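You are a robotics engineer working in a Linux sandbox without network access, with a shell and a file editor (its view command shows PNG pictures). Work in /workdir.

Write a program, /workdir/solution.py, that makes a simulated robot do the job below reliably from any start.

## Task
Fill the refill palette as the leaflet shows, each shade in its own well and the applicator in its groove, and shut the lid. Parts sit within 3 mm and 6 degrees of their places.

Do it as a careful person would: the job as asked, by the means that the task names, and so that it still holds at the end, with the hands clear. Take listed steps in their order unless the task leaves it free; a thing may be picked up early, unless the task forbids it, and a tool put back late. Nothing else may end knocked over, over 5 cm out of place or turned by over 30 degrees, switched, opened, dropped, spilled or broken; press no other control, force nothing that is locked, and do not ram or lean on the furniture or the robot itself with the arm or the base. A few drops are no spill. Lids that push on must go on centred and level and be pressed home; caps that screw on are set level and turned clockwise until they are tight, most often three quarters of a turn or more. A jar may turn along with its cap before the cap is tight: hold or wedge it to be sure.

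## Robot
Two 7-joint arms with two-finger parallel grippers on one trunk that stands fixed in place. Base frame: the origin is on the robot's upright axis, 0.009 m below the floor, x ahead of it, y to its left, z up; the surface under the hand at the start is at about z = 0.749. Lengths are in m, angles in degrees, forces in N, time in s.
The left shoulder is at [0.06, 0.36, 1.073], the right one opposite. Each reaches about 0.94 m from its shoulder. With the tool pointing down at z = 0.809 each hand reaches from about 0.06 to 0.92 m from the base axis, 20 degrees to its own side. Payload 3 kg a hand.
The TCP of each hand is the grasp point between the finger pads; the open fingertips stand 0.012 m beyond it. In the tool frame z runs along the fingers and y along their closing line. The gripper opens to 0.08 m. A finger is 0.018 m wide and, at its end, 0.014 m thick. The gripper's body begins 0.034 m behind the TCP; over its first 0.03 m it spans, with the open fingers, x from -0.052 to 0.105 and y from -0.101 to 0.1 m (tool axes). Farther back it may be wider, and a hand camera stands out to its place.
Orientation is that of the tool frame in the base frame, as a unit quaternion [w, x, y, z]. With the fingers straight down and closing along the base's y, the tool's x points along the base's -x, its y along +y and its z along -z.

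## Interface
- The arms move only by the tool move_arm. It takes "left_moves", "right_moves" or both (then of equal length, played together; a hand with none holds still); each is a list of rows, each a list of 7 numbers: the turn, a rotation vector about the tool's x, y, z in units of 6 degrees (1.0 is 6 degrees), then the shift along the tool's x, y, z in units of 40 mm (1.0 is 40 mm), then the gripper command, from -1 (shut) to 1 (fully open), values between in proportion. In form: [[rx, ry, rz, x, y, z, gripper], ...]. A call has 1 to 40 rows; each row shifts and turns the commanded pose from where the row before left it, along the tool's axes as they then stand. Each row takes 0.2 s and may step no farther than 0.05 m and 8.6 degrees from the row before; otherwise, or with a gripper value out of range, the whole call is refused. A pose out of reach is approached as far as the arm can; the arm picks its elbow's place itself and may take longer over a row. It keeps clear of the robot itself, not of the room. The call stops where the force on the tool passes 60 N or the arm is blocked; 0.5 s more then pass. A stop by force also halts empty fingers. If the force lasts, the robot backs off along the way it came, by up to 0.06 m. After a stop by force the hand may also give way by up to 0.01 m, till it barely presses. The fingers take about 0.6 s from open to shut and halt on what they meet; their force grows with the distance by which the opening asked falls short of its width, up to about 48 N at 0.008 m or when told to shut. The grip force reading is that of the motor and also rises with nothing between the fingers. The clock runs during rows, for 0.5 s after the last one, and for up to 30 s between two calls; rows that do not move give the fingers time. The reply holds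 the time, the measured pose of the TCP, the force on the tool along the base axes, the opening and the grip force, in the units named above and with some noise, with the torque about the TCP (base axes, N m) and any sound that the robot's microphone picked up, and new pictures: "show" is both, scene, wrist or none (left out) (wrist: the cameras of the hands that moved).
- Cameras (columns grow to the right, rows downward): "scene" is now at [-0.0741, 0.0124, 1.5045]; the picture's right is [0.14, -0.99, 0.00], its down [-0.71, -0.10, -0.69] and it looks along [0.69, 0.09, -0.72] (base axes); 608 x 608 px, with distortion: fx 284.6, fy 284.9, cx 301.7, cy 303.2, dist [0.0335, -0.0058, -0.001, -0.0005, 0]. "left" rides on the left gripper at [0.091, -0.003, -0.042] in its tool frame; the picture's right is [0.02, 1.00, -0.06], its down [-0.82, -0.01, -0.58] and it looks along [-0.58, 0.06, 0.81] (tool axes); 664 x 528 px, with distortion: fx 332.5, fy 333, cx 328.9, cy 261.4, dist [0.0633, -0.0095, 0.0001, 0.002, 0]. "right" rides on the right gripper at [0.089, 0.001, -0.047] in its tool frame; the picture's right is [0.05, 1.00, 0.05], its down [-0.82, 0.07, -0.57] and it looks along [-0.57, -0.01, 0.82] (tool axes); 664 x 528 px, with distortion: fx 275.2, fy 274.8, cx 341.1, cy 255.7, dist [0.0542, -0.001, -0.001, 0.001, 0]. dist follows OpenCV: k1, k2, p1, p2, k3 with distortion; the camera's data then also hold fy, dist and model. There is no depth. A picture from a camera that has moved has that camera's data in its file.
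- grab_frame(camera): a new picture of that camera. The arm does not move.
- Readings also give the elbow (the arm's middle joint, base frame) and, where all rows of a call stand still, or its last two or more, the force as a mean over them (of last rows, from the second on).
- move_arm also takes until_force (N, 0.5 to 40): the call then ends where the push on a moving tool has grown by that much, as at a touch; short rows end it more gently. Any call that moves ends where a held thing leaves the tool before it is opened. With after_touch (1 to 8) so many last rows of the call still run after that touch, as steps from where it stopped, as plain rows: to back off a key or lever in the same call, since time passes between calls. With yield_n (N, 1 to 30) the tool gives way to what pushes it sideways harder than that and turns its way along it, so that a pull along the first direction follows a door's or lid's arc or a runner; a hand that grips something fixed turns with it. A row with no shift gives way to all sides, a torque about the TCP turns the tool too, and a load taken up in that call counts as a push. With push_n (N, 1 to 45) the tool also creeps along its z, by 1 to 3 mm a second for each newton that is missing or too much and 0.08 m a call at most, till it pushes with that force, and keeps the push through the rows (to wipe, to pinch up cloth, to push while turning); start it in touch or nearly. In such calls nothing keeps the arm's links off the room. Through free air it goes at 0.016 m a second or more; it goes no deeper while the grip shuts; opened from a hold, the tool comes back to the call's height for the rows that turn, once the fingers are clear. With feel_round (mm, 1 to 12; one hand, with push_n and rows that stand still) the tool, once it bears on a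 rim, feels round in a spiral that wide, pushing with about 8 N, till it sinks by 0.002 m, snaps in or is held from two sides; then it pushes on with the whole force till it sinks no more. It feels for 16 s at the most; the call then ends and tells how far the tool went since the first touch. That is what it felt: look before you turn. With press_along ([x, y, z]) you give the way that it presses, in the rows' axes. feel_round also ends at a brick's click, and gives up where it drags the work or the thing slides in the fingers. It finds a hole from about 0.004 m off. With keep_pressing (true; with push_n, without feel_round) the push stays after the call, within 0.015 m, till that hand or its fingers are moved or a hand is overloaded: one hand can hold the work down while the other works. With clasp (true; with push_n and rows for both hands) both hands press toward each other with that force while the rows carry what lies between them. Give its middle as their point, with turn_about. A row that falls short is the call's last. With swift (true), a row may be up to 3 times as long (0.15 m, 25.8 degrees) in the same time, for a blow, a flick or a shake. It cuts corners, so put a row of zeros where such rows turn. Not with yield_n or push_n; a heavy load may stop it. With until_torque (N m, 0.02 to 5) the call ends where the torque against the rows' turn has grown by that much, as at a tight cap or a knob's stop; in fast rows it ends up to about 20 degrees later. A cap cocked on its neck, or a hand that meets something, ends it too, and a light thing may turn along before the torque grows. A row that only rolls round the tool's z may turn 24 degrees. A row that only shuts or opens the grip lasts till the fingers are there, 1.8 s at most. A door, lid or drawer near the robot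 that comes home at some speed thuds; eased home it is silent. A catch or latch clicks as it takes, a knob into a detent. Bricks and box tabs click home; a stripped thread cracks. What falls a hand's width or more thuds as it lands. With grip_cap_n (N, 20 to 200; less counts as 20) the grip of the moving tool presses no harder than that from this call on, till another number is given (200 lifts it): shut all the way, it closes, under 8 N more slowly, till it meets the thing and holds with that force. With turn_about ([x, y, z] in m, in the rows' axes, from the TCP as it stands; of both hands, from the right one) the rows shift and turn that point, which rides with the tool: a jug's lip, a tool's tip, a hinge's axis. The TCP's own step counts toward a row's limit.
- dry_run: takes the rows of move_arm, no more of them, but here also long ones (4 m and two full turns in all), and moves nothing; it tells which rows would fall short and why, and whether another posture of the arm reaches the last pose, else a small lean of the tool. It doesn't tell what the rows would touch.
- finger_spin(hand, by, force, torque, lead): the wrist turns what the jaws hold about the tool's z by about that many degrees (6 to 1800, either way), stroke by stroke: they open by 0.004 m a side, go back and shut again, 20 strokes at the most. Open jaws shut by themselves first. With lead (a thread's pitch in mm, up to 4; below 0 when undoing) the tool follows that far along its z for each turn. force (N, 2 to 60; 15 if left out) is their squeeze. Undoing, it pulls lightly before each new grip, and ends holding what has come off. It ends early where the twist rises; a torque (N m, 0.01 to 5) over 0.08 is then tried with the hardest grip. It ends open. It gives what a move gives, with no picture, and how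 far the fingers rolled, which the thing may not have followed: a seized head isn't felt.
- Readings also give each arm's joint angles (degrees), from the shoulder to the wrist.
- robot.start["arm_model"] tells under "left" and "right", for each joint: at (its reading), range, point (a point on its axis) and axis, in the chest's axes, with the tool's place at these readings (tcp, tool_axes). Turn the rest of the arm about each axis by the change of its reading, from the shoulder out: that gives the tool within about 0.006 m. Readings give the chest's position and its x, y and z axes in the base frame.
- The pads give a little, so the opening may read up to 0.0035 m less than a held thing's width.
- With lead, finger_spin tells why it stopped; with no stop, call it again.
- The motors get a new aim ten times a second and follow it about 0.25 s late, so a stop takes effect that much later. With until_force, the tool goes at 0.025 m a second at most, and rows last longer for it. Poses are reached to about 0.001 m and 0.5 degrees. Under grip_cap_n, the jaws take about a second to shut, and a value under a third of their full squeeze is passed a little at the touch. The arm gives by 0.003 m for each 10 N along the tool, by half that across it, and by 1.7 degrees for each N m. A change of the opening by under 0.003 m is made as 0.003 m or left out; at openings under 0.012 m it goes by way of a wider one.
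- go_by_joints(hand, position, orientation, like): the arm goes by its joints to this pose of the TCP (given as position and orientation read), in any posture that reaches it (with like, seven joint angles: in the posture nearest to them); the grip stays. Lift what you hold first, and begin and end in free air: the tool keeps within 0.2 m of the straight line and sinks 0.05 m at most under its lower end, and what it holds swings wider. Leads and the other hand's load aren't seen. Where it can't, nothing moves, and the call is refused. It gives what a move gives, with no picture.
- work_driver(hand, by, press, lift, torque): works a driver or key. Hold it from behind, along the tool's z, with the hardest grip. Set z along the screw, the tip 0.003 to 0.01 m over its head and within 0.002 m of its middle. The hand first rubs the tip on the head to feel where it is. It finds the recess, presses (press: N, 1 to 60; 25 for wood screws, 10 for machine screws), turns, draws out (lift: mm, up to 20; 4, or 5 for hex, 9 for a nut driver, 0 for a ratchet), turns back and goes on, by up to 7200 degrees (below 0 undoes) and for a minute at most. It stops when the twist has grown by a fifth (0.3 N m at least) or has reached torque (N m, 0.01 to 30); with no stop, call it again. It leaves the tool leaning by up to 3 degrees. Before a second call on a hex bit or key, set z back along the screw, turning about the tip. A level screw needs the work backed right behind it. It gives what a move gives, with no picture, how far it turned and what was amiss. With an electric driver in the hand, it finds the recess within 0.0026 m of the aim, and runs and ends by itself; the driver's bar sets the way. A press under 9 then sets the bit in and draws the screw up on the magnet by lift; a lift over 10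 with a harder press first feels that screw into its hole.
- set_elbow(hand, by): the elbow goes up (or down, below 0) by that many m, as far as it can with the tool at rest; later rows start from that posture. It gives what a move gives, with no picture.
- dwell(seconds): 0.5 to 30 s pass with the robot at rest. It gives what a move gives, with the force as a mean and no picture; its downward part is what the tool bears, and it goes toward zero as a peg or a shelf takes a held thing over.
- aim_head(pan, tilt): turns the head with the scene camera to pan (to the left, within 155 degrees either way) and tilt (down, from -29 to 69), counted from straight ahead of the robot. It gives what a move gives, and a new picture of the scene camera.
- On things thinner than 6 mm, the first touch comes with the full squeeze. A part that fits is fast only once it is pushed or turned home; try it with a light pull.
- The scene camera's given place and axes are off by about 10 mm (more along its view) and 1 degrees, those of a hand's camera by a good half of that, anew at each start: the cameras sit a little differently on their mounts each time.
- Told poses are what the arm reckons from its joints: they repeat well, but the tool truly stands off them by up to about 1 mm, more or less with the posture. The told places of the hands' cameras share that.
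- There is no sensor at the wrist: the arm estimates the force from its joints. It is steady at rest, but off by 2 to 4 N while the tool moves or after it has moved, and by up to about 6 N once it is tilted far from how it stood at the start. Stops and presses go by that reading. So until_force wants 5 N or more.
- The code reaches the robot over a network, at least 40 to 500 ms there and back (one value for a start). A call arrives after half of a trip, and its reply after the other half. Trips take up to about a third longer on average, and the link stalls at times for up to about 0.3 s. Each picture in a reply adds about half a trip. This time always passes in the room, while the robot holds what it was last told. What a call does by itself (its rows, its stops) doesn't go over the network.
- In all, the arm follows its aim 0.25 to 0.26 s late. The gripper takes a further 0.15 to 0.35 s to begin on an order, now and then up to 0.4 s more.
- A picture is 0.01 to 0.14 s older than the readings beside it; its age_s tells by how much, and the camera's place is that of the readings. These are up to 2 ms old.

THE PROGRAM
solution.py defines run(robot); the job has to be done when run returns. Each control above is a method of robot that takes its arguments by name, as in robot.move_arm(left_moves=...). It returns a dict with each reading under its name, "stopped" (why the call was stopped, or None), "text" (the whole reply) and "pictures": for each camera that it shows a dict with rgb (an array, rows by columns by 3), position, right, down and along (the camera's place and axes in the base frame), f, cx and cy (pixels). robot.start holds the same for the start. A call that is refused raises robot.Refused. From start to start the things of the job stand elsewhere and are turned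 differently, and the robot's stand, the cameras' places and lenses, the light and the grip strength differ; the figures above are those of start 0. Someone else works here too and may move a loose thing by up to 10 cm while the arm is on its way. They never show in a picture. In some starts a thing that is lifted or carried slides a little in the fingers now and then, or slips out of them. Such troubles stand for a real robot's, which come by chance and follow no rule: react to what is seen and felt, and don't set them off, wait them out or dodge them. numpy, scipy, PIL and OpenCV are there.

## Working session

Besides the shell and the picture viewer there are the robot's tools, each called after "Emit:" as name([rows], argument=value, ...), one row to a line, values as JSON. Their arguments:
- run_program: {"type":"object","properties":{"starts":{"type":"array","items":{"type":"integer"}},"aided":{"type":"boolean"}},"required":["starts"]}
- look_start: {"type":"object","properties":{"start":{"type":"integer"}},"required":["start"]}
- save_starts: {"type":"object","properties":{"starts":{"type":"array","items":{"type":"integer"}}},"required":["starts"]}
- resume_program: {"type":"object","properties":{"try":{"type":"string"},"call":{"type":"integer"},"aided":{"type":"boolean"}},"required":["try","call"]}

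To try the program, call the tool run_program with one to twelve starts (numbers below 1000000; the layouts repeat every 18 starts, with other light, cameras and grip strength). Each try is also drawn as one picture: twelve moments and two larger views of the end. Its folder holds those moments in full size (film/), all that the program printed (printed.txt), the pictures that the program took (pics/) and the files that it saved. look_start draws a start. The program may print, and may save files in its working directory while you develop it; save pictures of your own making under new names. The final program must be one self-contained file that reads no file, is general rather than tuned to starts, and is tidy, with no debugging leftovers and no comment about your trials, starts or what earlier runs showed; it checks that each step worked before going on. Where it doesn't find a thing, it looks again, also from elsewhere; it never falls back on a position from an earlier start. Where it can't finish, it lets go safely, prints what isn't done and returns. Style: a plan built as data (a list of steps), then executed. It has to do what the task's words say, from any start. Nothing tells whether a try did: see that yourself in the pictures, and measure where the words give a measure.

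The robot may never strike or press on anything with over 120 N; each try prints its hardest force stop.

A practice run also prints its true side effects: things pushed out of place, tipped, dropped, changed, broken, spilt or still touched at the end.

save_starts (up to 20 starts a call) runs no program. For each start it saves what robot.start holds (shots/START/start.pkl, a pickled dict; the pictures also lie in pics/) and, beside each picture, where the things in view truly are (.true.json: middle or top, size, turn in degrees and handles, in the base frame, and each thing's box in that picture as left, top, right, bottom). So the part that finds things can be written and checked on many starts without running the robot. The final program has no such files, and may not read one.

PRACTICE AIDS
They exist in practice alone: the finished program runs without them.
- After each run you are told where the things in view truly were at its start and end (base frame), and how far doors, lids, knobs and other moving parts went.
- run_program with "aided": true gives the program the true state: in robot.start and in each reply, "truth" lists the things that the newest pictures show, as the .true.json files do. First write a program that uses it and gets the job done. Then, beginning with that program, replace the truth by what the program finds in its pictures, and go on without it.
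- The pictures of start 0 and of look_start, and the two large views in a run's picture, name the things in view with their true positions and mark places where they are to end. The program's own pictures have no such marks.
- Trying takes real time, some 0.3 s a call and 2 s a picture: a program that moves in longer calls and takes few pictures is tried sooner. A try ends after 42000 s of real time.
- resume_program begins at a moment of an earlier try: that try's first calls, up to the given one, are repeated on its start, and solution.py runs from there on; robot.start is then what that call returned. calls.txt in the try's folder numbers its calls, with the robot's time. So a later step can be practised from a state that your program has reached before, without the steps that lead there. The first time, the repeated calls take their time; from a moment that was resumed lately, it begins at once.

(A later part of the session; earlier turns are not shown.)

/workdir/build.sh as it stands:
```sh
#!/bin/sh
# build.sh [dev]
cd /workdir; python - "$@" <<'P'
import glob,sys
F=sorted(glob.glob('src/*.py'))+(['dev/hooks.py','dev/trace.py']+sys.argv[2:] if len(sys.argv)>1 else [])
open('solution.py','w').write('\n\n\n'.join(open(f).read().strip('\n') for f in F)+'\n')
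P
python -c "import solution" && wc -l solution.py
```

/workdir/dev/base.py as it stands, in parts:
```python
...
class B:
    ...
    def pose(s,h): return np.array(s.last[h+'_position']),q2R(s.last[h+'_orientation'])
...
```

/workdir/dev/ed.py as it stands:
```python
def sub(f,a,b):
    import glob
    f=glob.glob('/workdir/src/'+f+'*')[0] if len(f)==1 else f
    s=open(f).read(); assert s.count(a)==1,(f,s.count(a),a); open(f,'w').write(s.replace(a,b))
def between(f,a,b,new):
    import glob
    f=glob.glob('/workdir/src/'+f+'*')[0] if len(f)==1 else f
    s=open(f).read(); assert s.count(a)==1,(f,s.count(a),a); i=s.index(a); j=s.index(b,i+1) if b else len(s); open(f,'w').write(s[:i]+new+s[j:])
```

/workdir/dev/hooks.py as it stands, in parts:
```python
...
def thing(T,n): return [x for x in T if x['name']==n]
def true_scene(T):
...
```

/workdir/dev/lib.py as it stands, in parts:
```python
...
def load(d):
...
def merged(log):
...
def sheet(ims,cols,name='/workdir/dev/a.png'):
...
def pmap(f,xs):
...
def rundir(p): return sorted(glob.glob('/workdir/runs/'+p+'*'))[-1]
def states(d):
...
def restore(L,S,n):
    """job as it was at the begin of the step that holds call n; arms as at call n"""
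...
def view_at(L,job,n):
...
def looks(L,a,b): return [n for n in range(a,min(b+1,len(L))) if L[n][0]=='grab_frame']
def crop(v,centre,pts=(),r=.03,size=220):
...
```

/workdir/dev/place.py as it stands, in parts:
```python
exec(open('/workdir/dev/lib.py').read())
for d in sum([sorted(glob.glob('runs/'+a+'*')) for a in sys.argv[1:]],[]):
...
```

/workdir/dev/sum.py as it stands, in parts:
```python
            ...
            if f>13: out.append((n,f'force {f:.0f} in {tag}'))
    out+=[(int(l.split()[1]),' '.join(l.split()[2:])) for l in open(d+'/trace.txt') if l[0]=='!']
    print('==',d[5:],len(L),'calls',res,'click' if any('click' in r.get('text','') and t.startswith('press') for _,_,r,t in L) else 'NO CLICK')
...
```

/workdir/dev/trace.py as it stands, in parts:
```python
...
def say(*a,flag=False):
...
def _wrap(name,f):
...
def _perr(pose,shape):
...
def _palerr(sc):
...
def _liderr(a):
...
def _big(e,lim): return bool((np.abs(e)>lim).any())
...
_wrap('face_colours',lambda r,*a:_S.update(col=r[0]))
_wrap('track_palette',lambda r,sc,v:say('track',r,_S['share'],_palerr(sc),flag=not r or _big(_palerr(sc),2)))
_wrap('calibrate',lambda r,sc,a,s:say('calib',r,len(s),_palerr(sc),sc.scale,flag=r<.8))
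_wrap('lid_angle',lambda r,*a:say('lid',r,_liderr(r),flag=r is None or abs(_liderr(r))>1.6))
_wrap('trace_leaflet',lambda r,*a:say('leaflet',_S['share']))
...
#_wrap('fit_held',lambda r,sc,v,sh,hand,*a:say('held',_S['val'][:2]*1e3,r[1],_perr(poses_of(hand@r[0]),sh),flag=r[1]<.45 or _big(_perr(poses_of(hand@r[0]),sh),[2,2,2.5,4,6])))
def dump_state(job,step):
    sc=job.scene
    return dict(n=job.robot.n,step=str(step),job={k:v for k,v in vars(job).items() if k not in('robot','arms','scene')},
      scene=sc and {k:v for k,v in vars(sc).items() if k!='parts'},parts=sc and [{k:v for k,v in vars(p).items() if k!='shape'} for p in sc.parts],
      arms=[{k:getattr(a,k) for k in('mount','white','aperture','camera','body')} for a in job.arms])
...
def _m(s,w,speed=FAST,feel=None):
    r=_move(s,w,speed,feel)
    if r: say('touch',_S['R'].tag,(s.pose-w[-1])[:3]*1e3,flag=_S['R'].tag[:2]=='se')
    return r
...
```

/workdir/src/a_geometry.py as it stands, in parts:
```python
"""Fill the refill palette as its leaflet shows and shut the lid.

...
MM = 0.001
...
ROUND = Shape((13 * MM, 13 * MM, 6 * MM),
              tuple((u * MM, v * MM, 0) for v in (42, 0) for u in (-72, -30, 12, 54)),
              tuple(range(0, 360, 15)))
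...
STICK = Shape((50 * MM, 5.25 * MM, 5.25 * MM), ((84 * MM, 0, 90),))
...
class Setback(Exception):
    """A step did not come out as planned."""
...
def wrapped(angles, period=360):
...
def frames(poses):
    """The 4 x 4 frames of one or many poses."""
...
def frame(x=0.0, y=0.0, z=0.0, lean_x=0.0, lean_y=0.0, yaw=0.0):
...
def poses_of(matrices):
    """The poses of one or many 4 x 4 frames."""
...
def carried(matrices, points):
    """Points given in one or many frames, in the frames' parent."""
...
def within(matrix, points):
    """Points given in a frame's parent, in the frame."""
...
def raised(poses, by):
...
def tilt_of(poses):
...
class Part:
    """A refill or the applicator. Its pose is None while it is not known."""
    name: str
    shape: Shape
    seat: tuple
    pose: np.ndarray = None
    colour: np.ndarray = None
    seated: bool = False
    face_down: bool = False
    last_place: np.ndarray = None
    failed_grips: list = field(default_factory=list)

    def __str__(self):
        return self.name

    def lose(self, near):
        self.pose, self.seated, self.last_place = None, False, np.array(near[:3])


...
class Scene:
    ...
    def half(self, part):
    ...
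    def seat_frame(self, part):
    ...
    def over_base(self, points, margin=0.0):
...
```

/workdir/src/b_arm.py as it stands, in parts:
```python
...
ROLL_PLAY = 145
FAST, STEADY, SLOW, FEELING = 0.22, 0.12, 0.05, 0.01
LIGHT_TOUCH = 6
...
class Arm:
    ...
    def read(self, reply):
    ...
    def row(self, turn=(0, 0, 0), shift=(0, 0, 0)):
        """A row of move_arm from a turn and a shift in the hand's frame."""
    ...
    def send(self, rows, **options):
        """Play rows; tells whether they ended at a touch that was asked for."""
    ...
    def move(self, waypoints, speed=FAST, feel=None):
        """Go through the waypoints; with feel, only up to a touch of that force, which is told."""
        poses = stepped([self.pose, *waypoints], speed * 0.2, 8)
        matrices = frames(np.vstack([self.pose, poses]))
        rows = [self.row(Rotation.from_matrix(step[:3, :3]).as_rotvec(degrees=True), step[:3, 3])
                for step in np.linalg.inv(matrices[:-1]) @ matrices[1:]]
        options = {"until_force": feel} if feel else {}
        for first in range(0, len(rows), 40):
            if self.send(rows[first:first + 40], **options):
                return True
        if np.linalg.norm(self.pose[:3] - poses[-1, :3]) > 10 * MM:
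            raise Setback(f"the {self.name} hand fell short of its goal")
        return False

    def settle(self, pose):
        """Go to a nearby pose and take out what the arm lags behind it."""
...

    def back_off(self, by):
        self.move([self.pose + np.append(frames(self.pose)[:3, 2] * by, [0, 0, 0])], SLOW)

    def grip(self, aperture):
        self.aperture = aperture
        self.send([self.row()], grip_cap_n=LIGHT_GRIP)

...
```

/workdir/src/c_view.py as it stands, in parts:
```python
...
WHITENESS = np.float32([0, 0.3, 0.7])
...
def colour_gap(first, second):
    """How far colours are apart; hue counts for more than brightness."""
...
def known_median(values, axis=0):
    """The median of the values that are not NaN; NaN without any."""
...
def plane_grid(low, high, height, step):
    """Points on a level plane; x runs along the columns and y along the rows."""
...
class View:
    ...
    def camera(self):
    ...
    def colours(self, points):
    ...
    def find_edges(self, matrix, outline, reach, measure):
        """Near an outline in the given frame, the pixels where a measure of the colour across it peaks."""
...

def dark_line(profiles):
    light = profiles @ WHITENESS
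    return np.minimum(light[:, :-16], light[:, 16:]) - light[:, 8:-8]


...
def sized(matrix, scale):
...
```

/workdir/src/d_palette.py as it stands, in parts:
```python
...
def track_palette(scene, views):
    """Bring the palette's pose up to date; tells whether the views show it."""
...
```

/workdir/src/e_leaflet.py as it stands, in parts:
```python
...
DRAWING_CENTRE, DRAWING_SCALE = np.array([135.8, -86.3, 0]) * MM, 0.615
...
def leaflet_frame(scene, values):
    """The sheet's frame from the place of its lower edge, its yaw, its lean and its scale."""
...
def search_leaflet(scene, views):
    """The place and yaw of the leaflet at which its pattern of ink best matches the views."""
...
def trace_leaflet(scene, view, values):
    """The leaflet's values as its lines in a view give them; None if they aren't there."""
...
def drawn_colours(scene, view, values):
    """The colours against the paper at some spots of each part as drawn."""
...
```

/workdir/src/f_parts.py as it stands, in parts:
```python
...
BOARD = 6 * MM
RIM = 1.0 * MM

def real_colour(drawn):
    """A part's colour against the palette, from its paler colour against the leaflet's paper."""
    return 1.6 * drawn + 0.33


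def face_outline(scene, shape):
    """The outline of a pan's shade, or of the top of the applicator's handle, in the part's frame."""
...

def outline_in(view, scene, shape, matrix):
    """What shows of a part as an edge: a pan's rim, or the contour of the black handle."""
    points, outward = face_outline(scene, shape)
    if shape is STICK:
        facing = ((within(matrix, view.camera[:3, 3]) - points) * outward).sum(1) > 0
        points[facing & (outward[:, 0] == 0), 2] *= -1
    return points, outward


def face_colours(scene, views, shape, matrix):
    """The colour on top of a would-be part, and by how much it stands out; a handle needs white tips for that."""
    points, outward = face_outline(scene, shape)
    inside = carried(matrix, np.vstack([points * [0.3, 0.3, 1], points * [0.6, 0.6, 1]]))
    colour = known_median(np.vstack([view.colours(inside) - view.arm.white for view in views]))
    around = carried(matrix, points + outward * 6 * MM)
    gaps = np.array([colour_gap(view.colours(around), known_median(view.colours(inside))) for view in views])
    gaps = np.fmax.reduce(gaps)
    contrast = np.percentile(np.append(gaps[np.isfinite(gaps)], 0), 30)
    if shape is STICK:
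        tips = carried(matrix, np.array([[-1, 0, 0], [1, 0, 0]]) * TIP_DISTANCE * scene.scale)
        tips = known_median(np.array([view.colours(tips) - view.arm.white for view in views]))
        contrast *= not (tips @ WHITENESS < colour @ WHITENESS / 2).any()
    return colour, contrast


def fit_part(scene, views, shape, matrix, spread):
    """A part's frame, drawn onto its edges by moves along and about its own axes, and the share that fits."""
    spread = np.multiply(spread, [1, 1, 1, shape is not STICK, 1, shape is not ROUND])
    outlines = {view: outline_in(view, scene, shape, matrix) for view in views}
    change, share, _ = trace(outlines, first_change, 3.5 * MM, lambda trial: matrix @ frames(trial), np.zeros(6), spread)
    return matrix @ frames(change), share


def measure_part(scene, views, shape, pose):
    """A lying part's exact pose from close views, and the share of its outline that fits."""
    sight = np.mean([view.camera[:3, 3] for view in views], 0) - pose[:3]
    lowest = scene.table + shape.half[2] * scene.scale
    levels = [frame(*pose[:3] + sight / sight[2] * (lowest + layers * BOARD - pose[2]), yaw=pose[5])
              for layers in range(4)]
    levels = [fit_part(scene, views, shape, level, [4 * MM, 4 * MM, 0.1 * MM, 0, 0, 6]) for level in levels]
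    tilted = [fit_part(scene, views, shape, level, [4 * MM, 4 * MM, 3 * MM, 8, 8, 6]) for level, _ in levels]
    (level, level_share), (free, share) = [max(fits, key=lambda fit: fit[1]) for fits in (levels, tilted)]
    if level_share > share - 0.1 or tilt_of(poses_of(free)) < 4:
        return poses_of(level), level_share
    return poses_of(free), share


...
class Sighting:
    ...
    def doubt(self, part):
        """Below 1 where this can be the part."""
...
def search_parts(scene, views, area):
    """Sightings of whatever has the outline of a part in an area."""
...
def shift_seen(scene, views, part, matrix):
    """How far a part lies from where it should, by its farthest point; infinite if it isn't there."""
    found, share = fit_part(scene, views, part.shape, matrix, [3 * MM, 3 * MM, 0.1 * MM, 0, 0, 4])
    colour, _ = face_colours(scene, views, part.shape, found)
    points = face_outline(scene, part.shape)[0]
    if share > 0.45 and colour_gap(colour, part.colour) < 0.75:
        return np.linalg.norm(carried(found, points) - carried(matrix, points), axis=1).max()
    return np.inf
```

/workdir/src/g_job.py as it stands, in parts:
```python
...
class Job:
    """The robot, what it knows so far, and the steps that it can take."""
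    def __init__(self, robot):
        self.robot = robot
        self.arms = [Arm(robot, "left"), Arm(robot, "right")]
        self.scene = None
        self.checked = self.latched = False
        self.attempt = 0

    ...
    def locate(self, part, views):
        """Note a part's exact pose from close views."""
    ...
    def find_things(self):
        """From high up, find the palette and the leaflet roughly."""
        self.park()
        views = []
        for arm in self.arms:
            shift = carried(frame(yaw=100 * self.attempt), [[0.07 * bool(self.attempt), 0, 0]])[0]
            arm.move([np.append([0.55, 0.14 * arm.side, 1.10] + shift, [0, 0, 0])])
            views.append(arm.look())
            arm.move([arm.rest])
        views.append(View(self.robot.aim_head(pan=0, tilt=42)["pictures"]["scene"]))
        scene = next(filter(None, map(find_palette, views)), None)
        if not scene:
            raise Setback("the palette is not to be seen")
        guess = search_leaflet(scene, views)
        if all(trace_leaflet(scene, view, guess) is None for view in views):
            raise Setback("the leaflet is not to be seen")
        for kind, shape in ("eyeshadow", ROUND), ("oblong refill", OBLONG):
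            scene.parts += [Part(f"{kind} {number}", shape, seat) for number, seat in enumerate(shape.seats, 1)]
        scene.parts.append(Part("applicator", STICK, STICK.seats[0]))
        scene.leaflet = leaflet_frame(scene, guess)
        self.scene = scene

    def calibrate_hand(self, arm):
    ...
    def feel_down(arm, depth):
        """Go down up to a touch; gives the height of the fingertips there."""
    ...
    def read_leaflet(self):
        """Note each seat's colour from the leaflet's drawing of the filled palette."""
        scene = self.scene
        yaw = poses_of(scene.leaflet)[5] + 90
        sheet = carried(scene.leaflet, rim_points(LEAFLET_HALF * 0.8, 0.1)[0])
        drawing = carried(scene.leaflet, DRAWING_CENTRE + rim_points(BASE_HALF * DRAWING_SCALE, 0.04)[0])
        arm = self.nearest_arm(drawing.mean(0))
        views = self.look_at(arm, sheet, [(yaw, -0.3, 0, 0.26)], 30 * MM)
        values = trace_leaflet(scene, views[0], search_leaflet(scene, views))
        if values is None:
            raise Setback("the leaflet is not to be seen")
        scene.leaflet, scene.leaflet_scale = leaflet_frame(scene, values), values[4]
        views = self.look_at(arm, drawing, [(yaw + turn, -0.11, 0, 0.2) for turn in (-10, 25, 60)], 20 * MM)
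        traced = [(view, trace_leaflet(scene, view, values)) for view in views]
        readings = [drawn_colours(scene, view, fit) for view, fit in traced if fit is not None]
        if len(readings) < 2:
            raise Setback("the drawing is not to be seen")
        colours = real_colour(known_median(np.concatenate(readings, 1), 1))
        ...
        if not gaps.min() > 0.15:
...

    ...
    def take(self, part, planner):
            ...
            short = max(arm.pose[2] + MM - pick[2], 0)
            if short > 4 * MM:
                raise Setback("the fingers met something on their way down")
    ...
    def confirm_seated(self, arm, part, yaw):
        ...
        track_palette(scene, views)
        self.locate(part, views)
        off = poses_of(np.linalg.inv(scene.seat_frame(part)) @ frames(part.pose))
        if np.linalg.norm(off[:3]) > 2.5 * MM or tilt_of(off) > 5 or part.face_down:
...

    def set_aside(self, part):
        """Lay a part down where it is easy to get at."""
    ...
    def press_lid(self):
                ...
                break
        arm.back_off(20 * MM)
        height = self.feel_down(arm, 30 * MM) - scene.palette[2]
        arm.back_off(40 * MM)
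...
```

```bash
cd /workdir && python - <<'P'
exec(open('/workdir/dev/ed.py').read())
sub('f',"""        points[facing & (outward[:, 0] == 0), 2] *= -1
""","""        points[facing & (outward[:, 0] == 0), 2] *= -1
        placed = carried(matrix, points)
        points[:, 2] += np.maximum(scene.palette[2] - MM - placed[:, 2], 0) * scene.over_base(placed)
""")
between('b',"    def back_off(","    def grip(",'''    def back_off(self, by):
        count = int(by / (SLOW * ROW_TIME)) + 1
        self.send([self.row(shift=(0, 0, by / count))] * count)

''')
sub('b',"speed * 0.2, 8)","speed * ROW_TIME, 8)")
sub('b',"FAST, STEADY","ROW_TIME = 0.2\nFAST, STEADY")
sub('g',"""        arm.back_off(20 * MM)
        height = self.feel_down(arm, 30 * MM)""","""        arm.back_off(30 * MM)
        height = self.feel_down(arm, 40 * MM)""")
P
cat > dev/t11.py <<'P'
exec(open('/workdir/dev/lib.py').read())
if os.environ.get('X'): exec(open(os.environ['X']).read())
def cases(d):
    L=load(d); S=states(d)
    for l in open(d+'/trace.txt'):
        w=l[1:].replace('[',' ').replace(']',' ').split()
        if w[1]!='measure': continue
        n=int(w[0]); job=restore(L,S,n); V=[view_at(L,job,m) for m in looks(L,0,n)[-3:]]; sc=job.scene
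        ts=true_scene(V[-1].truth) if thing(V[-1].truth,'refill palette') else None
        T=[x for x in V[-1].truth if x['name'].endswith(' refill') or x['name']=='applicator']
        x=min(T,key=lambda x:np.linalg.norm(np.array(x['centre'][:2])-np.array(w[2:4],float)/1e3))
        p=[p for p in sc.parts if job.step.endswith(p.name)]
        if not p: continue
        p=p[0]; true=np.array([*x['centre'],0,0,x['yaw']+90*(p.shape is STICK)])
        if sc.over_base(true[:3]): track_palette(sc,V)
        yield n,job,p,V,true,x['tilt']
def one(d):
    out=[]; rng=np.random.default_rng(0)
    for n,job,p,V,true,tilt in cases(d):
        p.pose=true+np.r_[rng.normal(0,.002,3),0,0,0]
        try: job.locate(p,V)
        except Setback as e: out.append((d,n,p.name,None,str(e))); continue
        e=np.r_[(p.pose-true)[:3]*1e3,0 if p.shape is ROUND else wrapped(p.pose[5]-true[5],180),tilt_of(p.pose)-tilt]
        out.append((d,n,p.name,e,(tilt,bool(job.scene.over_base(true[:3])),p.face_down)))
    return out
if __name__=='__main__':
    R=sum(pmap(one,sum([sorted(glob.glob('runs/'+a+'*')) for a in sys.argv[1:]],[])),[])
    for d,n,name,e,i in R:
        if e is None or (np.abs(e)>[2.5,2.5,1.8,3,4]).any() or i[0]>3 or i[2]: print(d[5:],n,name,None if e is None else e.round(1),i)
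    E=np.array([r[3] for r in R if r[3] is not None]); print(len(R),'rms',np.sqrt((E**2).mean(0)).round(2))
P
time python dev/t11.py 016
cat > dev/t12.py <<'P'
exec(open('/workdir/dev/lib.py').read())
_t=trace; SH=[]
def trace(*a,**k): r=_t(*a,**k); SH.append(r[:2]); return r
def one(d):
    L=load(d); S=states(d); job=restore(L,S,1); N=[n for n,x in enumerate(L) if x[3]=='find things' and x[0]!='move_arm']; ts=true_scene(merged(L)); out=[]
    for i in range(0,len(N),3):
        V=[view_at(L,job,n) for n in N[i:i+3]]; sc=next(filter(None,map(find_palette,V))); g=search_leaflet(sc,V); o=poses_of(np.linalg.inv(ts.leaflet)@leaflet_frame(sc,g))
        SH.clear(); [trace_leaflet(sc,v,g) for v in V]; a=[s[1] for s in SH]; 
        SH.clear(); [trace_leaflet(sc,v,g+dd) for v in V for dd in([0,.3,0,0,0],[-.25,0,0,0,0],[.2,0,20,0,0])]; 
        out.append(f"{d[5:]} {(o*[1e3,1e3,1e3,1,1,1]).round()} {np.round(a,2)} false {max(s[1] for s in SH):.2f}")
    return out
print(*sum(pmap(one,sum([sorted(glob.glob('runs/'+a+'*')) for a in sys.argv[1:]],[])),[]),sep='\n')
P
python dev/t12.py 014 015 016
```

```text
016_start0 277 eyeshadow 8 [ 0.8  0.1 -0.3  0.   5.2] (0, False, False)
016_start0 297 eyeshadow 8 [ 0.4 -0.3  0.6  0.   5.2] (0, True, False)
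016_start2 299 eyeshadow 5 [ 1.2 -0.2  0.7  0.   6.9] (0, False, False)
016_start2 409 applicator [ 0.4 -0.2  0.1 -0.  -0.3] (7, False, False)
016_start2 431 applicator [-4.7  1.2  6.   0.4  0. ] (0, True, False)
016_start2 437 applicator [-2.4 -2.5  5.4  0.4  0. ] (0, True, False)
016_start2 455 applicator [-5.4 -1.8  5.7 -0.4  0. ] (0, True, False)
016_start2 461 applicator [-1.   1.2  5.1 -0.3  0. ] (0, True, False)
016_start2 484 applicator [-0.3 -2.7 -4.6  0.2  0. ] (0, True, False)
016_start4 114 eyeshadow 1 [ 0.7  0.2 -0.4  0.  -0.7] (18, False, False)
016_start4 292 eyeshadow 3 [ 0.2 -0.   1.7  0.   4.2] (0, True, False)
016_start4 446 applicator [ 0.2 -1.1  5.2  0.3  0. ] (0, True, False)
016_start5 193 eyeshadow 3 [ 0.1 -0.2  1.6  0.   3.2] (19, False, False)
016_start5 216 eyeshadow 3 [ 0.6 -0.7  1.3  0.   4. ] (0, True, False)
016_start5 412 applicator None the outline of applicator is not clear
103 rms [1.05 0.68 1.5  0.34 1.19]
014_start6 [ 3. 10.  5. -0.  1.  1.] [0.47 0.73 0.49] false 0.28
015_start0 [  0.   2. -13.  -0.   1.   1.] [0.52 0.47 0.45] false 0.34
015_start1 [ 7.  2.  3. -0.  3.  2.] [0.78 0.42 0.39] false 0.27
015_start2 [ 4.  6. -7. -0. -2. -1.] [0.78 0.43 0.44] false 0.41
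015_start3 [10.  3. -9. -0. -1. -1.] [0.4  0.43 0.42] false 0.34
015_start3 [ 8.  2. -7. -0. -1. -1.] [0.37 0.53 0.42] false 0.32
016_start0 [  0.   5. -18.  -0.   1.   1.] [0.42 0.48 0.36] false 0.37
016_start0 [  2.   5. -18.  -0.   1.   1.] [0.48 0.5  0.28] false 0.35
016_start0 [  0.   3. -14.  -0.   1.   1.] [0.76 0.43 0.45] false 0.34
016_start2 [ 2.  5. -7. -0. -2. -1.] [0.76 0.81 0.46] false 0.42
016_start4 [ 4.  3. -3. -0.  2.  1.] [0.74 0.68 0.48] false 0.39
016_start5 [ 1.  4. -2.  0.  0.  0.] [0.83 0.71 0.41] false 0.38
real	1m0.774s
user	1m56.019s
sys	0m0.559s
```

```bash
cd /workdir && cat > dev/t13.py <<'P'
import sys; args=sys.argv[1:]
__name__='x'; exec(open('/workdir/dev/t11.py').read())
ims=[]
for a in args:
    d,*N=a.split(',')
    for n,job,p,V,true,tilt in cases(rundir(d)):
        if str(n) not in N: continue
        M=frames(true); sc=job.scene
        M2,sh=fit_part(sc,V,p.shape,M,[2*MM,2*MM,.1*MM,0,0,2]); print(n,sh,(poses_of(M2)-true)[:3]*1e3)
        for v in V:
            o=outline_in(v,sc,p.shape,M); e=v.find_edges(M,o,2.5*MM,first_change)
            ims.append(crop(v,true[:3],[carried(M,o[0]),e.pixels],p.shape.half[0]*1.1+.004,int(os.environ.get('S',400))))
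sheet(ims,int(os.environ.get('C',3)))
P
python dev/t13.py 016_start2,431 016_start5,412
```

```text
431 0.7095238095238096 [-0.8217  0.3408  0.1158]
412 0.5350877192982456 [-0.1239 -0.1892  0.2633]
```

View /workdir/dev/a.png

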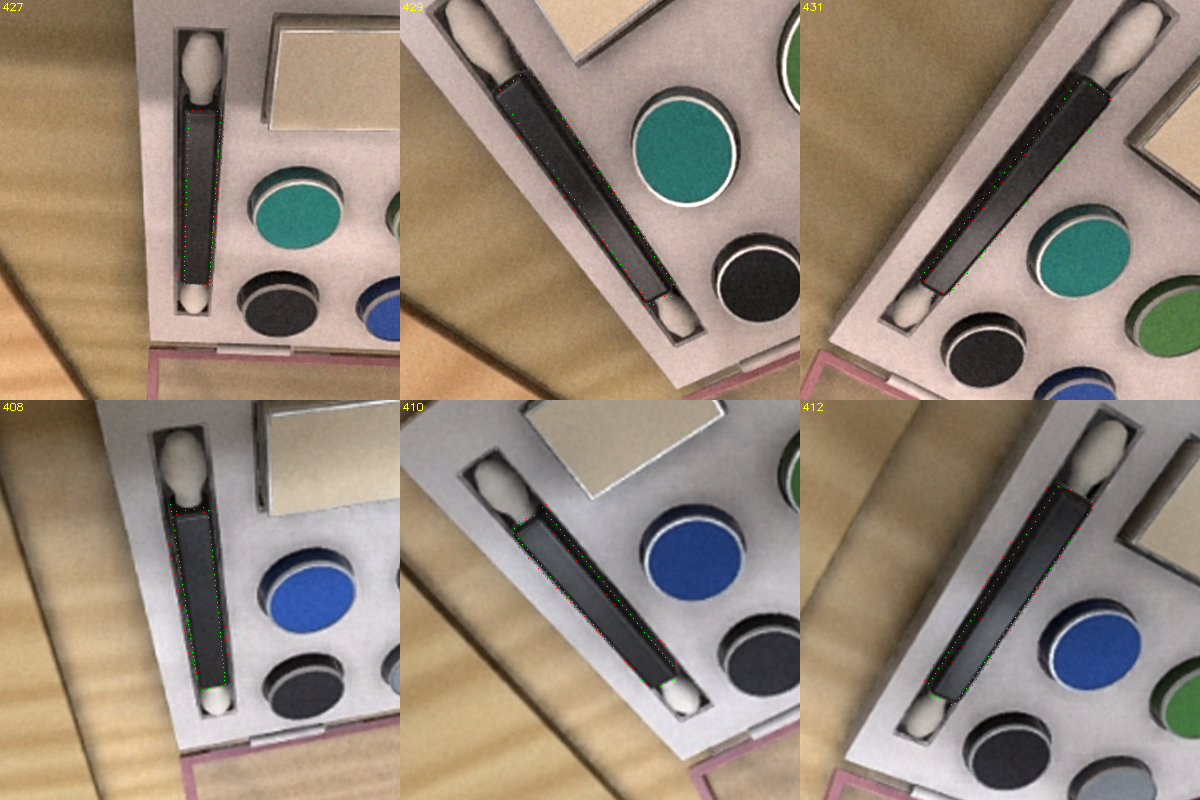

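```bash
cd /workdir && python - <<'P'
exec(open('/workdir/dev/ed.py').read())
between('f',"def outline_in(","def face_colours(",'''def outline_in(view, scene, shape, matrix):
    """What shows of a part as an edge: a pan's rim, or the black handle's contour with the groove's shadow."""
    top, outward = face_outline(scene, shape)
    if shape is not STICK:
        return top, outward
    ends = outward[:, :1] != 0
    low = top * np.where(ends, [1, 0.5, 0.4], [1, 1, -1])
    placed = carried(matrix, low)
    sunk = np.maximum(scene.palette[2] - placed[:, 2:], 0) * scene.over_base(placed)[:, None]
    low += sunk * ([0, 0, 1] + outward / 3)
    eye = within(matrix, view.camera[:3, 3])
    top_slope, low_slope = [((edge - eye) * outward).sum(1) / (eye - edge)[:, 2] for edge in (top, low)]
    contour = np.where((low_slope > top_slope)[:, None], low, top)
    weights = np.where(ends[:, 0], 3, 1)
    return np.repeat(contour, weights, 0), np.repeat(outward, weights, 0)


''')
sub('f',"""    change, share, _ = trace(outlines, first_change, 3.5 * MM, lambda trial: matrix @ frames(trial), np.zeros(6), spread)
""","""    measure, reach, tolerance = (rise_in_light, 5 * MM, 2.2) if shape is STICK else (first_change, 3.5 * MM, 1.5)
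    change, share, _ = trace(outlines, measure, reach, lambda trial: matrix @ frames(trial),
                             np.zeros(6), spread, tolerance)
""")
sub('c',"def dark_line(",'''def rise_in_light(profiles):
    light = np.exp(profiles).sum(-1)
    return (light[:, 12:-4] - light[:, 4:-12]) / light.max(1, keepdims=True)


def dark_line(''')
sub('f',"""    if level_share > share - 0.1 or tilt_of(poses_of(free)) < 4:
""","""    least_tilt = 0.75 * np.degrees(BOARD / (2 * shape.half[0]))
    if level_share > share - 0.1 or tilt_of(poses_of(free)) < least_tilt:
""")
sub('/workdir/dev/t11.py',"def cases(d):","_mp=measure_part; SH=[]\ndef measure_part(*a): r=_mp(*a); SH.append(r[1]); return r\ndef cases(d):")
sub('/workdir/dev/t11.py',"p.face_down)))","p.face_down,round(float(SH[-1]),2))))")
sub('/workdir/dev/t11.py',"or i[2]: print","or i[2] or i[3]<.7: print")
sub('/workdir/dev/t11.py',".round(2))",".round(2),'share',np.percentile([r[4][3] for r in R if r[3] is not None],[5,25,50]))")
P
python dev/t11.py 016; cat > dev/x1.py <<'P'
def first_change(profiles):
    slope = colour_gap(profiles[:, 4:], profiles[:, :-4]) * 2
    before = np.maximum.accumulate(slope, axis=1)[:, :-12]
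    return slope[:, 6:-6] * np.exp(-(before / 0.15) ** 1)
P
cat > dev/x2.py <<'P'
def first_change(profiles):
    slope = colour_gap(profiles[:, 6:], profiles[:, :-6])
    passed = np.maximum.accumulate(np.maximum.accumulate(slope, axis=1) - slope, axis=1)
    return (slope / (1 + (passed / 0.04) ** 2))[:, 5:-5]
P
X=dev/x2.py python dev/t11.py 016
```

```text
016_start0 271 eyeshadow 5 [-0.8 -0.2  0.5  0.   0. ] (0, True, False, 0.63)
016_start0 489 oblong refill 3 [ 0.6  0.2 -0.1 -0.4  0. ] (0, False, False, 0.65)
016_start2 104 eyeshadow 6 [1.3 0.6 0.1 0.  0. ] (0, False, False, 0.69)
016_start2 299 eyeshadow 5 [ 0.9 -0.3  0.6  0.   0. ] (0, False, False, 0.62)
016_start2 318 eyeshadow 5 [-0.4 -0.4  0.6  0.   0. ] (0, True, False, 0.65)
016_start2 351 oblong refill 3 [ 0.6  0.8  0.6 -0.8  0. ] (0, False, False, 0.66)
016_start2 409 applicator [ 0.1 -0.2  0.7 -0.  -1.4] (7, False, False, 0.91)
016_start2 437 applicator [-1.8 -2.7  5.3  0.4  0. ] (0, True, False, 0.86)
016_start4 114 eyeshadow 1 [ 0.7  0.2 -0.4  0.  -0.7] (18, False, False, 1.0)
016_start4 386 oblong refill 3 [ 1.4 -0.6  1.   2.4  0. ] (0, False, False, 0.63)
016_start5 193 eyeshadow 3 [ 0.1 -0.2  1.6  0.   3.2] (19, False, False, 0.62)
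016_start5 216 eyeshadow 3 [ 0.7 -0.6  0.6  0.   0. ] (0, True, False, 0.68)
103 rms [0.76 0.61 0.91 0.34 0.35] share [0.651 0.845 0.97 ]
016_start0 250 eyeshadow 5 [ 0.   1.6 -0.5  0.   0. ] (0, False, False, 0.69)
016_start0 271 eyeshadow 5 [-0.3  0.8  1.1  0.  12.1] (0, True, False, 0.71)
016_start0 489 oblong refill 3 [ 1.3 -0.6 -0.1  0.3  0. ] (0, False, False, 0.66)
016_start2 104 eyeshadow 6 [1.3 0.5 0.2 0.  0. ] (0, False, False, 0.68)
016_start2 299 eyeshadow 5 [ 0.8 -0.4  0.4  0.   0. ] (0, False, False, 0.64)
016_start2 318 eyeshadow 5 [-0.5 -0.4  0.6  0.   0. ] (0, True, False, 0.69)
016_start2 351 oblong refill 3 [ 0.7 -0.2  0.4  0.2  0. ] (0, False, False, 0.67)
016_start2 372 oblong refill 3 [ 0.1  0.4  0.2 -0.3  0. ] (0, True, False, 0.68)
016_start2 409 applicator [ 0.1 -0.2  0.7 -0.  -1.4] (7, False, False, 0.91)
016_start2 437 applicator [-1.8 -2.7  5.3  0.4  0. ] (0, True, False, 0.86)
016_start4 114 eyeshadow 1 [ 0.8  0.3 -0.2  0.  -1. ] (18, False, False, 1.0)
016_start4 386 oblong refill 3 [ 1.6 -0.5  0.9  2.2  0. ] (0, False, False, 0.59)
016_start5 193 eyeshadow 3 [ 0.  -0.   1.6  0.   1.7] (19, False, False, 0.68)
103 rms [0.77 0.6  0.95 0.36 1.21] share [0.68 0.88 0.98]
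```

```bash
cd /workdir && S=215 C=6 python dev/t13.py 016_start0,271,489 016_start2,299,437 016_start4,386 016_start2,104
```

```text
271 0.6403508771929824 [-0.9476 -0.2267  0.2845]
489 0.6888888888888889 [0.1259 0.3453 0.6592]
299 0.5925925925925926 [ 1.0024 -0.2399  0.5172]
437 0.9147286821705426 [-0.8627 -0.9682  0.1328]
386 0.6547619047619048 [ 0.8534 -0.6943  0.775 ]
104 0.6759259259259259 [1.3559 0.6081 0.0171]
```

View /workdir/dev/a.png

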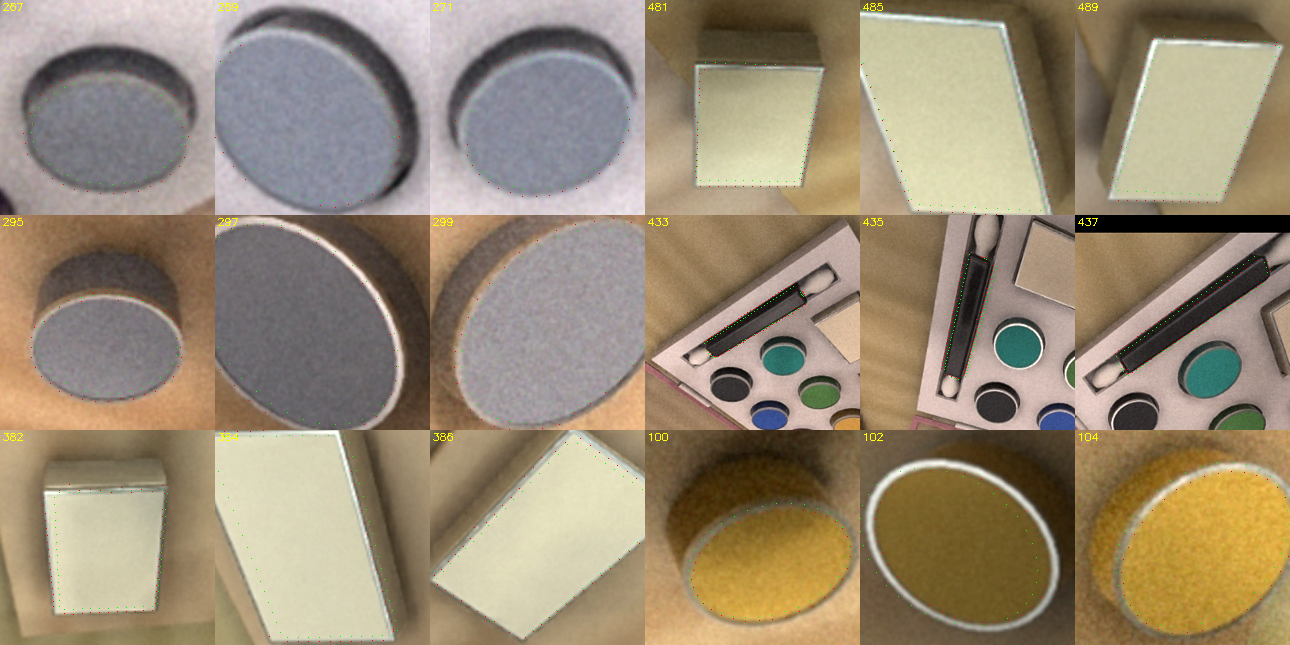

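```bash
cd /workdir && python - <<'P'
exec(open('/workdir/dev/ed.py').read())
sub('f',"""    measure, reach, tolerance = (rise_in_light, 5 * MM, 2.2) if shape is STICK else (first_change, 3.5 * MM, 1.5)
""","""    measure, reach = (rise_in_light, 5 * MM) if shape is STICK else (first_change, 3.5 * MM)
""")
sub('f',"np.zeros(6), spread, tolerance)","np.zeros(6), spread, tolerance=2)")
sub('f',"RIM = 1.0 * MM","RIM = 0.7 * MM")
sub('g',"""        guess = search_leaflet(scene, views)
        if all(trace_leaflet(scene, view, guess) is None for view in views):
            raise Setback("the leaflet is not to be seen")
""","")
sub('g',"""        scene.leaflet = leaflet_frame(scene, guess)
        self.scene = scene
""","""        scene.leaflet = leaflet_frame(scene, search_leaflet(scene, views))
        self.scene, self.overview = scene, views
""")
sub('g',"        self.scene = None\n","        self.scene = None\n        self.overview = []\n")
sub('g',"search_leaflet(scene, views))\n        if values is None","search_leaflet(scene, views + self.overview))\n        if values is None")
P
python dev/t11.py 016; cat > dev/t14.py <<'P'
exec(open('/workdir/dev/lib.py').read())
def one(d):
    L=load(d); S=states(d); out={}
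    s=[s for s in S if s['step']=='find parts'][0]; job=restore(L,S,s['n']+1); sc=job.scene
    e=[t for t in S if t['n']>s['n']][0]['n']; raw=lambda c:np.exp(c)-10
    V=[view_at(L,job,n) for n in looks(L,0,s['n'])[-3:]]; M=sc.leaflet; vals=np.array([*carried(M,[[0,-.15*sc.leaflet_scale,0]])[0,:2],poses_of(M)[5],60,sc.leaflet_scale]); dr=[]
    for v in V:
        f=trace_leaflet(sc,v,vals)
        if f is None: continue
        D=sized(leaflet_frame(sc,f),f[4])@sized(frame(*DRAWING_CENTRE),DRAWING_SCALE)
        paper=known_median(v.colours(carried(D,plane_grid((-0.09,0.076),(0.09,0.084),0,3*MM))),(0,1))
        dr.append((raw(known_median(drawn_colours(sc,v,f),1)+paper),raw(paper)))
    out['drawn']=dr
    def cols(V):
        T=merged([L[v.n] for v in V]+L[:e]); ts=true_scene(T); o=[]
        for p in ts.parts:
            W=sorted([v for v in V if np.isfinite(v.colours(p.pose[None,:3])).all()],key=lambda v:np.linalg.norm(v.camera[:3,3]-p.pose[:3]))[:4]
            o.append([(raw(face_colours(sc,[v],p.shape,frames(p.pose))[0]+v.arm.white),raw(v.arm.white)) for v in W])
        return o
    out['survey']=cols([view_at(L,job,n) for n in looks(L,s['n']+1,e)])
    c=[n for n in looks(L,0,9999) if L[n][3]=='check filling'][:2]
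    if c: out['final']=cols([view_at(L,job,n) for n in c])
    out['close']=[]
    if d>='runs/016':
      for l in open(d+'/trace.txt'):
        w=l[1:].replace('[',' ').split()
        if w[1]=='measure':
            V=[view_at(L,job,m) for m in looks(L,0,int(w[0]))[-3:]]; i=[i for i,p in enumerate(sc.parts) if L[int(w[0])][3].endswith(p.name)]
            if i: out['close'].append((i[0],cols(V)[i[0]]))
    return d,out
R=dict(pickle.load(open('data/col2.pkl','rb'))) if os.path.exists('data/col2.pkl') else {}
R.update(pmap(one,sum([sorted(glob.glob('runs/'+a+'*')) for a in sys.argv[1:]],[]))); pickle.dump(R,open('data/col2.pkl','wb'))
P
python dev/t14.py 014 015_start[013] 016; cat > dev/t15.py <<'P'
exec(open('/workdir/dev/lib.py').read())
R=pickle.load(open('data/col2.pkl','rb'))
for k,c in (0,10),(.1,4),(.25,4),(.5,4):
    T=lambda x:np.log(x+k*x.mean(-1,keepdims=True)+c)
    med=lambda l:known_median(np.array([T(a)-T(w) for a,w in l]))
    D={d:med(o['drawn']) for d,o in R.items()}; Sv={d:np.array([med(x) for x in o['survey']]) for d,o in R.items()}
    X=np.vstack([D[d][:11] for d in D]); Y=np.vstack([Sv[d][:11] for d in D]); xm,ym=X.mean(1,keepdims=True),Y.mean(1,keepdims=True)
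    g=((X-xm)*(Y-ym)).sum()/((X-xm)**2).sum(); a,b=np.polyfit(xm[:,0],ym[:,0],1)
    f=lambda X:g*(X-X.mean(-1,keepdims=True))+a*X.mean(-1,keepdims=True)+b
    own=[];mar=[];cl=[];cs=[];fm=[];oth=[]
    for d,o in R.items():
        def margin(C):
            G=colour_gap(f(D[d])[:,None],C); m=G+G.T-np.diag(G)[:,None]-np.diag(G)+np.eye(12)*9
            return G,min(m[:8,:8].min(),m[8:11,8:11].min())
        G,m=margin(Sv[d]); own+=list(np.diag(G)); mar.append(m); H=G+np.eye(12)*9; oth.append(min(H[:8,:8].min(),H[8:11,8:11].min()))
        if 'final' in o: fm.append(margin(np.array([med(x) for x in o['final']]))[1])
        cl+=[colour_gap(f(D[d])[i],med(x)) for i,x in o['close'] if x]; cs+=[colour_gap(Sv[d][i],med(x)) for i,x in o['close'] if x]
    P=lambda x:np.nanpercentile(x,[50,90,100]).round(2)
    print(k,c,'fit %.2f %.2f %.2f'%(g,a,b),'own',P(own),'other min %.2f'%min(oth),'swap',np.sort(mar)[:3].round(2),'final',np.sort(fm)[:2].round(2),'close',P(cl),'vs survey',P(cs))
P
python dev/t15.py
```

```text
016_start0 271 eyeshadow 5 [-0.4  0.7  0.8  0.  10.4] (0, True, False, 0.88)
016_start0 277 eyeshadow 8 [ 0.1  0.5 -1.   0.   0. ] (0, False, False, 0.67)
016_start2 318 eyeshadow 5 [-0.2 -0.5  0.2  0.   0. ] (0, True, False, 0.68)
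016_start2 409 applicator [ 0.3  0.1  0.5 -0.2 -1.7] (7, False, False, 0.97)
016_start4 114 eyeshadow 1 [ 0.9  0.2 -0.7  0.  -0.6] (18, False, False, 0.97)
016_start5 193 eyeshadow 3 [ 0.1 -0.4  1.1  0.   3. ] (19, False, False, 0.93)
016_start5 392 applicator None applicator is no longer where it was
103 rms [0.79 0.55 0.63 0.26 1.09] share [0.78 0.88 0.96]
0 10 fit 1.63 1.40 0.13 own [0.12 0.17 0.3 ] other min 0.39 swap [0.73 0.73 0.8 ] final [0.62 0.76] close [0.16 0.27 0.39] vs survey [0.15 0.24 0.38]
0.1 4 fit 1.60 1.38 0.14 own [0.11 0.18 0.3 ] other min 0.41 swap [0.78 0.78 0.79] final [0.71 0.76] close [0.17 0.29 0.45] vs survey [0.16 0.26 0.45]
0.25 4 fit 1.59 1.37 0.14 own [0.1  0.17 0.24] other min 0.37 swap [0.69 0.7  0.71] final [0.66 0.67] close [0.17 0.29 0.45] vs survey [0.16 0.26 0.45]
0.5 4 fit 1.57 1.36 0.14 own [0.09 0.16 0.2 ] other min 0.32 swap [0.57 0.59 0.59] final [0.53 0.57] close [0.15 0.28 0.45] vs survey [0.16 0.27 0.46]
```

```bash
cd /workdir && python - <<'P'
exec(open('/workdir/dev/ed.py').read())
sub('f',"return 1.6 * drawn + 0.33","return 1.6 * drawn - 0.2 * drawn.mean(-1, keepdims=True) + 0.13")
P
cat > dev/q.py <<'P'
__name__='x'; exec(open('/workdir/dev/t11.py').read())
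O=[]
for d in sorted(glob.glob('runs/016*')):
  for n,job,p,V,true,tilt in cases(d):
    sc=job.scene
    if p.shape is STICK:
        s=min(search_parts(sc,V,(true[:2]-.015,true[:2]+.015)),key=lambda s:s.doubt(p)); print(d[5:],n,'%.2f match %.2f gap %.2f contrast %.2f'%(s.doubt(p),s.match,colour_gap(s.colour,p.colour),s.contrast),(within(frames(true),s.pose[:3])*1e3).round())
    if sc.over_base(true[:3]):
        M,sh=fit_part(sc,V,p.shape,sc.seat_frame(p),[4*MM,4*MM,3*MM,8,8,6]); o=poses_of(np.linalg.inv(sc.seat_frame(p))@M)
        O.append([np.linalg.norm(o[:2])*1e3,o[2]*1e3,np.linalg.norm(o[:3])*1e3,tilt_of(o),sh])
print(np.percentile(O,[0,10,50,90,100],axis=0).round(2))
P
python dev/q.py
```

```text
016_start0 523 0.39 match 0.70 gap 0.21 contrast 0.70 [1. 0. 0.]
016_start0 544 0.10 match 0.76 gap 0.05 contrast 0.78 [3. 1. 1.]
016_start2 409 1.51 match 0.67 gap 0.08 contrast 0.00 [-0. -1. -4.]
016_start2 431 0.16 match 0.68 gap 0.05 contrast 0.65 [-4. -1.  1.]
016_start2 437 0.20 match 0.67 gap 0.07 contrast 0.72 [-1. -2.  1.]
016_start2 455 0.51 match 0.64 gap 0.25 contrast 0.76 [-1. -0.  1.]
016_start2 461 0.13 match 0.69 gap 0.03 contrast 0.59 [-1. -0.  1.]
016_start2 484 0.18 match 0.67 gap 0.06 contrast 0.70 [-2.  1.  1.]
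016_start4 425 0.10 match 0.75 gap 0.06 contrast 0.60 [1. 1. 0.]
016_start4 446 0.37 match 0.63 gap 0.17 contrast 0.76 [-1.  0.  1.]
016_start5 392 1.51 match 0.73 gap 0.10 contrast 0.00 [ 1.  1. -5.]
016_start5 412 0.14 match 0.76 gap 0.07 contrast 0.61 [-4. -0.  1.]
[[ 0.09 -1.25  0.09  0.14  0.78]
 [ 0.28 -0.56  0.56  1.29  0.87]
 [ 0.56  0.56  0.9   2.05  0.96]
 [ 0.9   1.07  1.33  4.51  1.  ]
 [ 1.52  1.44  1.64 10.34  1.  ]]
```

```bash
cd /workdir && python - <<'P'
exec(open('/workdir/dev/ed.py').read())
sub('f',"""        tips = known_median(np.array([view.colours(tips) - view.arm.white for view in views]))
        contrast *= not (tips @ WHITENESS < colour @ WHITENESS / 2).any()
""","""        light = np.fmax.reduce([(view.colours(tips) - view.arm.white) @ WHITENESS for view in views])
        contrast *= not (light < colour @ WHITENESS / 2).any()
""")
open('src/f_parts.py','a').write('''def lies_in_seat(scene, views, part):
    """Whether close views show a part in the middle of its seat and down on its floor."""
    seat = scene.seat_frame(part)
    found, share = fit_part(scene, views, part.shape, seat, ANY_LIE)
    colour, _ = face_colours(scene, views, part.shape, found)
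    off = np.linalg.norm(found[:3, 3] - seat[:3, 3])
    return share > 0.6 and off < 2.2 * MM and colour_gap(colour, part.colour) < COLOUR_PLAY
''')
sub('f',"level, [4 * MM, 4 * MM, 0.1 * MM, 0, 0, 6])","level, LEVEL_LIE)")
sub('f',"level, [4 * MM, 4 * MM, 3 * MM, 8, 8, 6])","level, ANY_LIE)")
sub('f',"matrix, [3 * MM, 3 * MM, 0.1 * MM, 0, 0, 4])","matrix, LEVEL_LIE)")
sub('f',"part.colour) < 0.75:","part.colour) < COLOUR_PLAY:")
sub('f',"RIM = 0.7 * MM\n","RIM = 0.7 * MM\nCOLOUR_PLAY = 0.7\nLEVEL_LIE = 4 * MM, 4 * MM, 0.1 * MM, 0, 0, 6\nANY_LIE = 4 * MM, 4 * MM, 3 * MM, 8, 8, 6\n")
between('g',"        self.locate(part, views)\n        off","    def set_aside(",'''        part.seated = lies_in_seat(scene, views, part)
        if not part.seated:
            self.locate(part, views)
            raise Setback(f"{part} does not lie flat in its seat")

''')
sub('/workdir/dev/trace.py',"def dump_state","_wrap('lies_in_seat',lambda r,sc,v,p:say('inseat',r,_S['share'],_S['val']*_K,'true',-_perr(poses_of(sc.seat_frame(p)),p.shape),flag=not r or _big(_perr(poses_of(sc.seat_frame(p)),p.shape),[3,3,2,4,3])))\ndef dump_state")
sub('/workdir/dev/trace.py',"flag=_S['R'].tag[:2]=='se')","flag=_S['R'].tag[:2]=='se' and s.pose[2]-w[-1][2]>.0045)")
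sub('/workdir/dev/trace.py',"_big(_palerr(sc),2)","_big(_palerr(sc),2.5)")
sub('/workdir/dev/trace.py',"abs(_liderr(r))>1.6","abs(_liderr(r))>2.1")
sub('g',"if short > 4 * MM:","if short > 4.5 * MM:")
P
cat > dev/inject1.py <<'P'
_sd=Job.set_down; _done=set(); _rng=np.random.default_rng(1)
def _s(s,arm,pose):
    if s.robot.tag.startswith('seat') and arm.load.name not in _done:
        _done.add(arm.load.name); a=_rng.uniform(0,6.3); o=np.r_[np.cos(a),np.sin(a),0,0,0,0]*_rng.uniform(.003,.007)
        say('INJECT',o[:2]*1e3,flag=True); pose=raised(pose+o,.003); arm.settle(raised(pose,.006))
    return _sd(s,arm,pose)
Job.set_down=_s
P
./build.sh dev dev/inject1.py
```

```text
1770 solution.py
```

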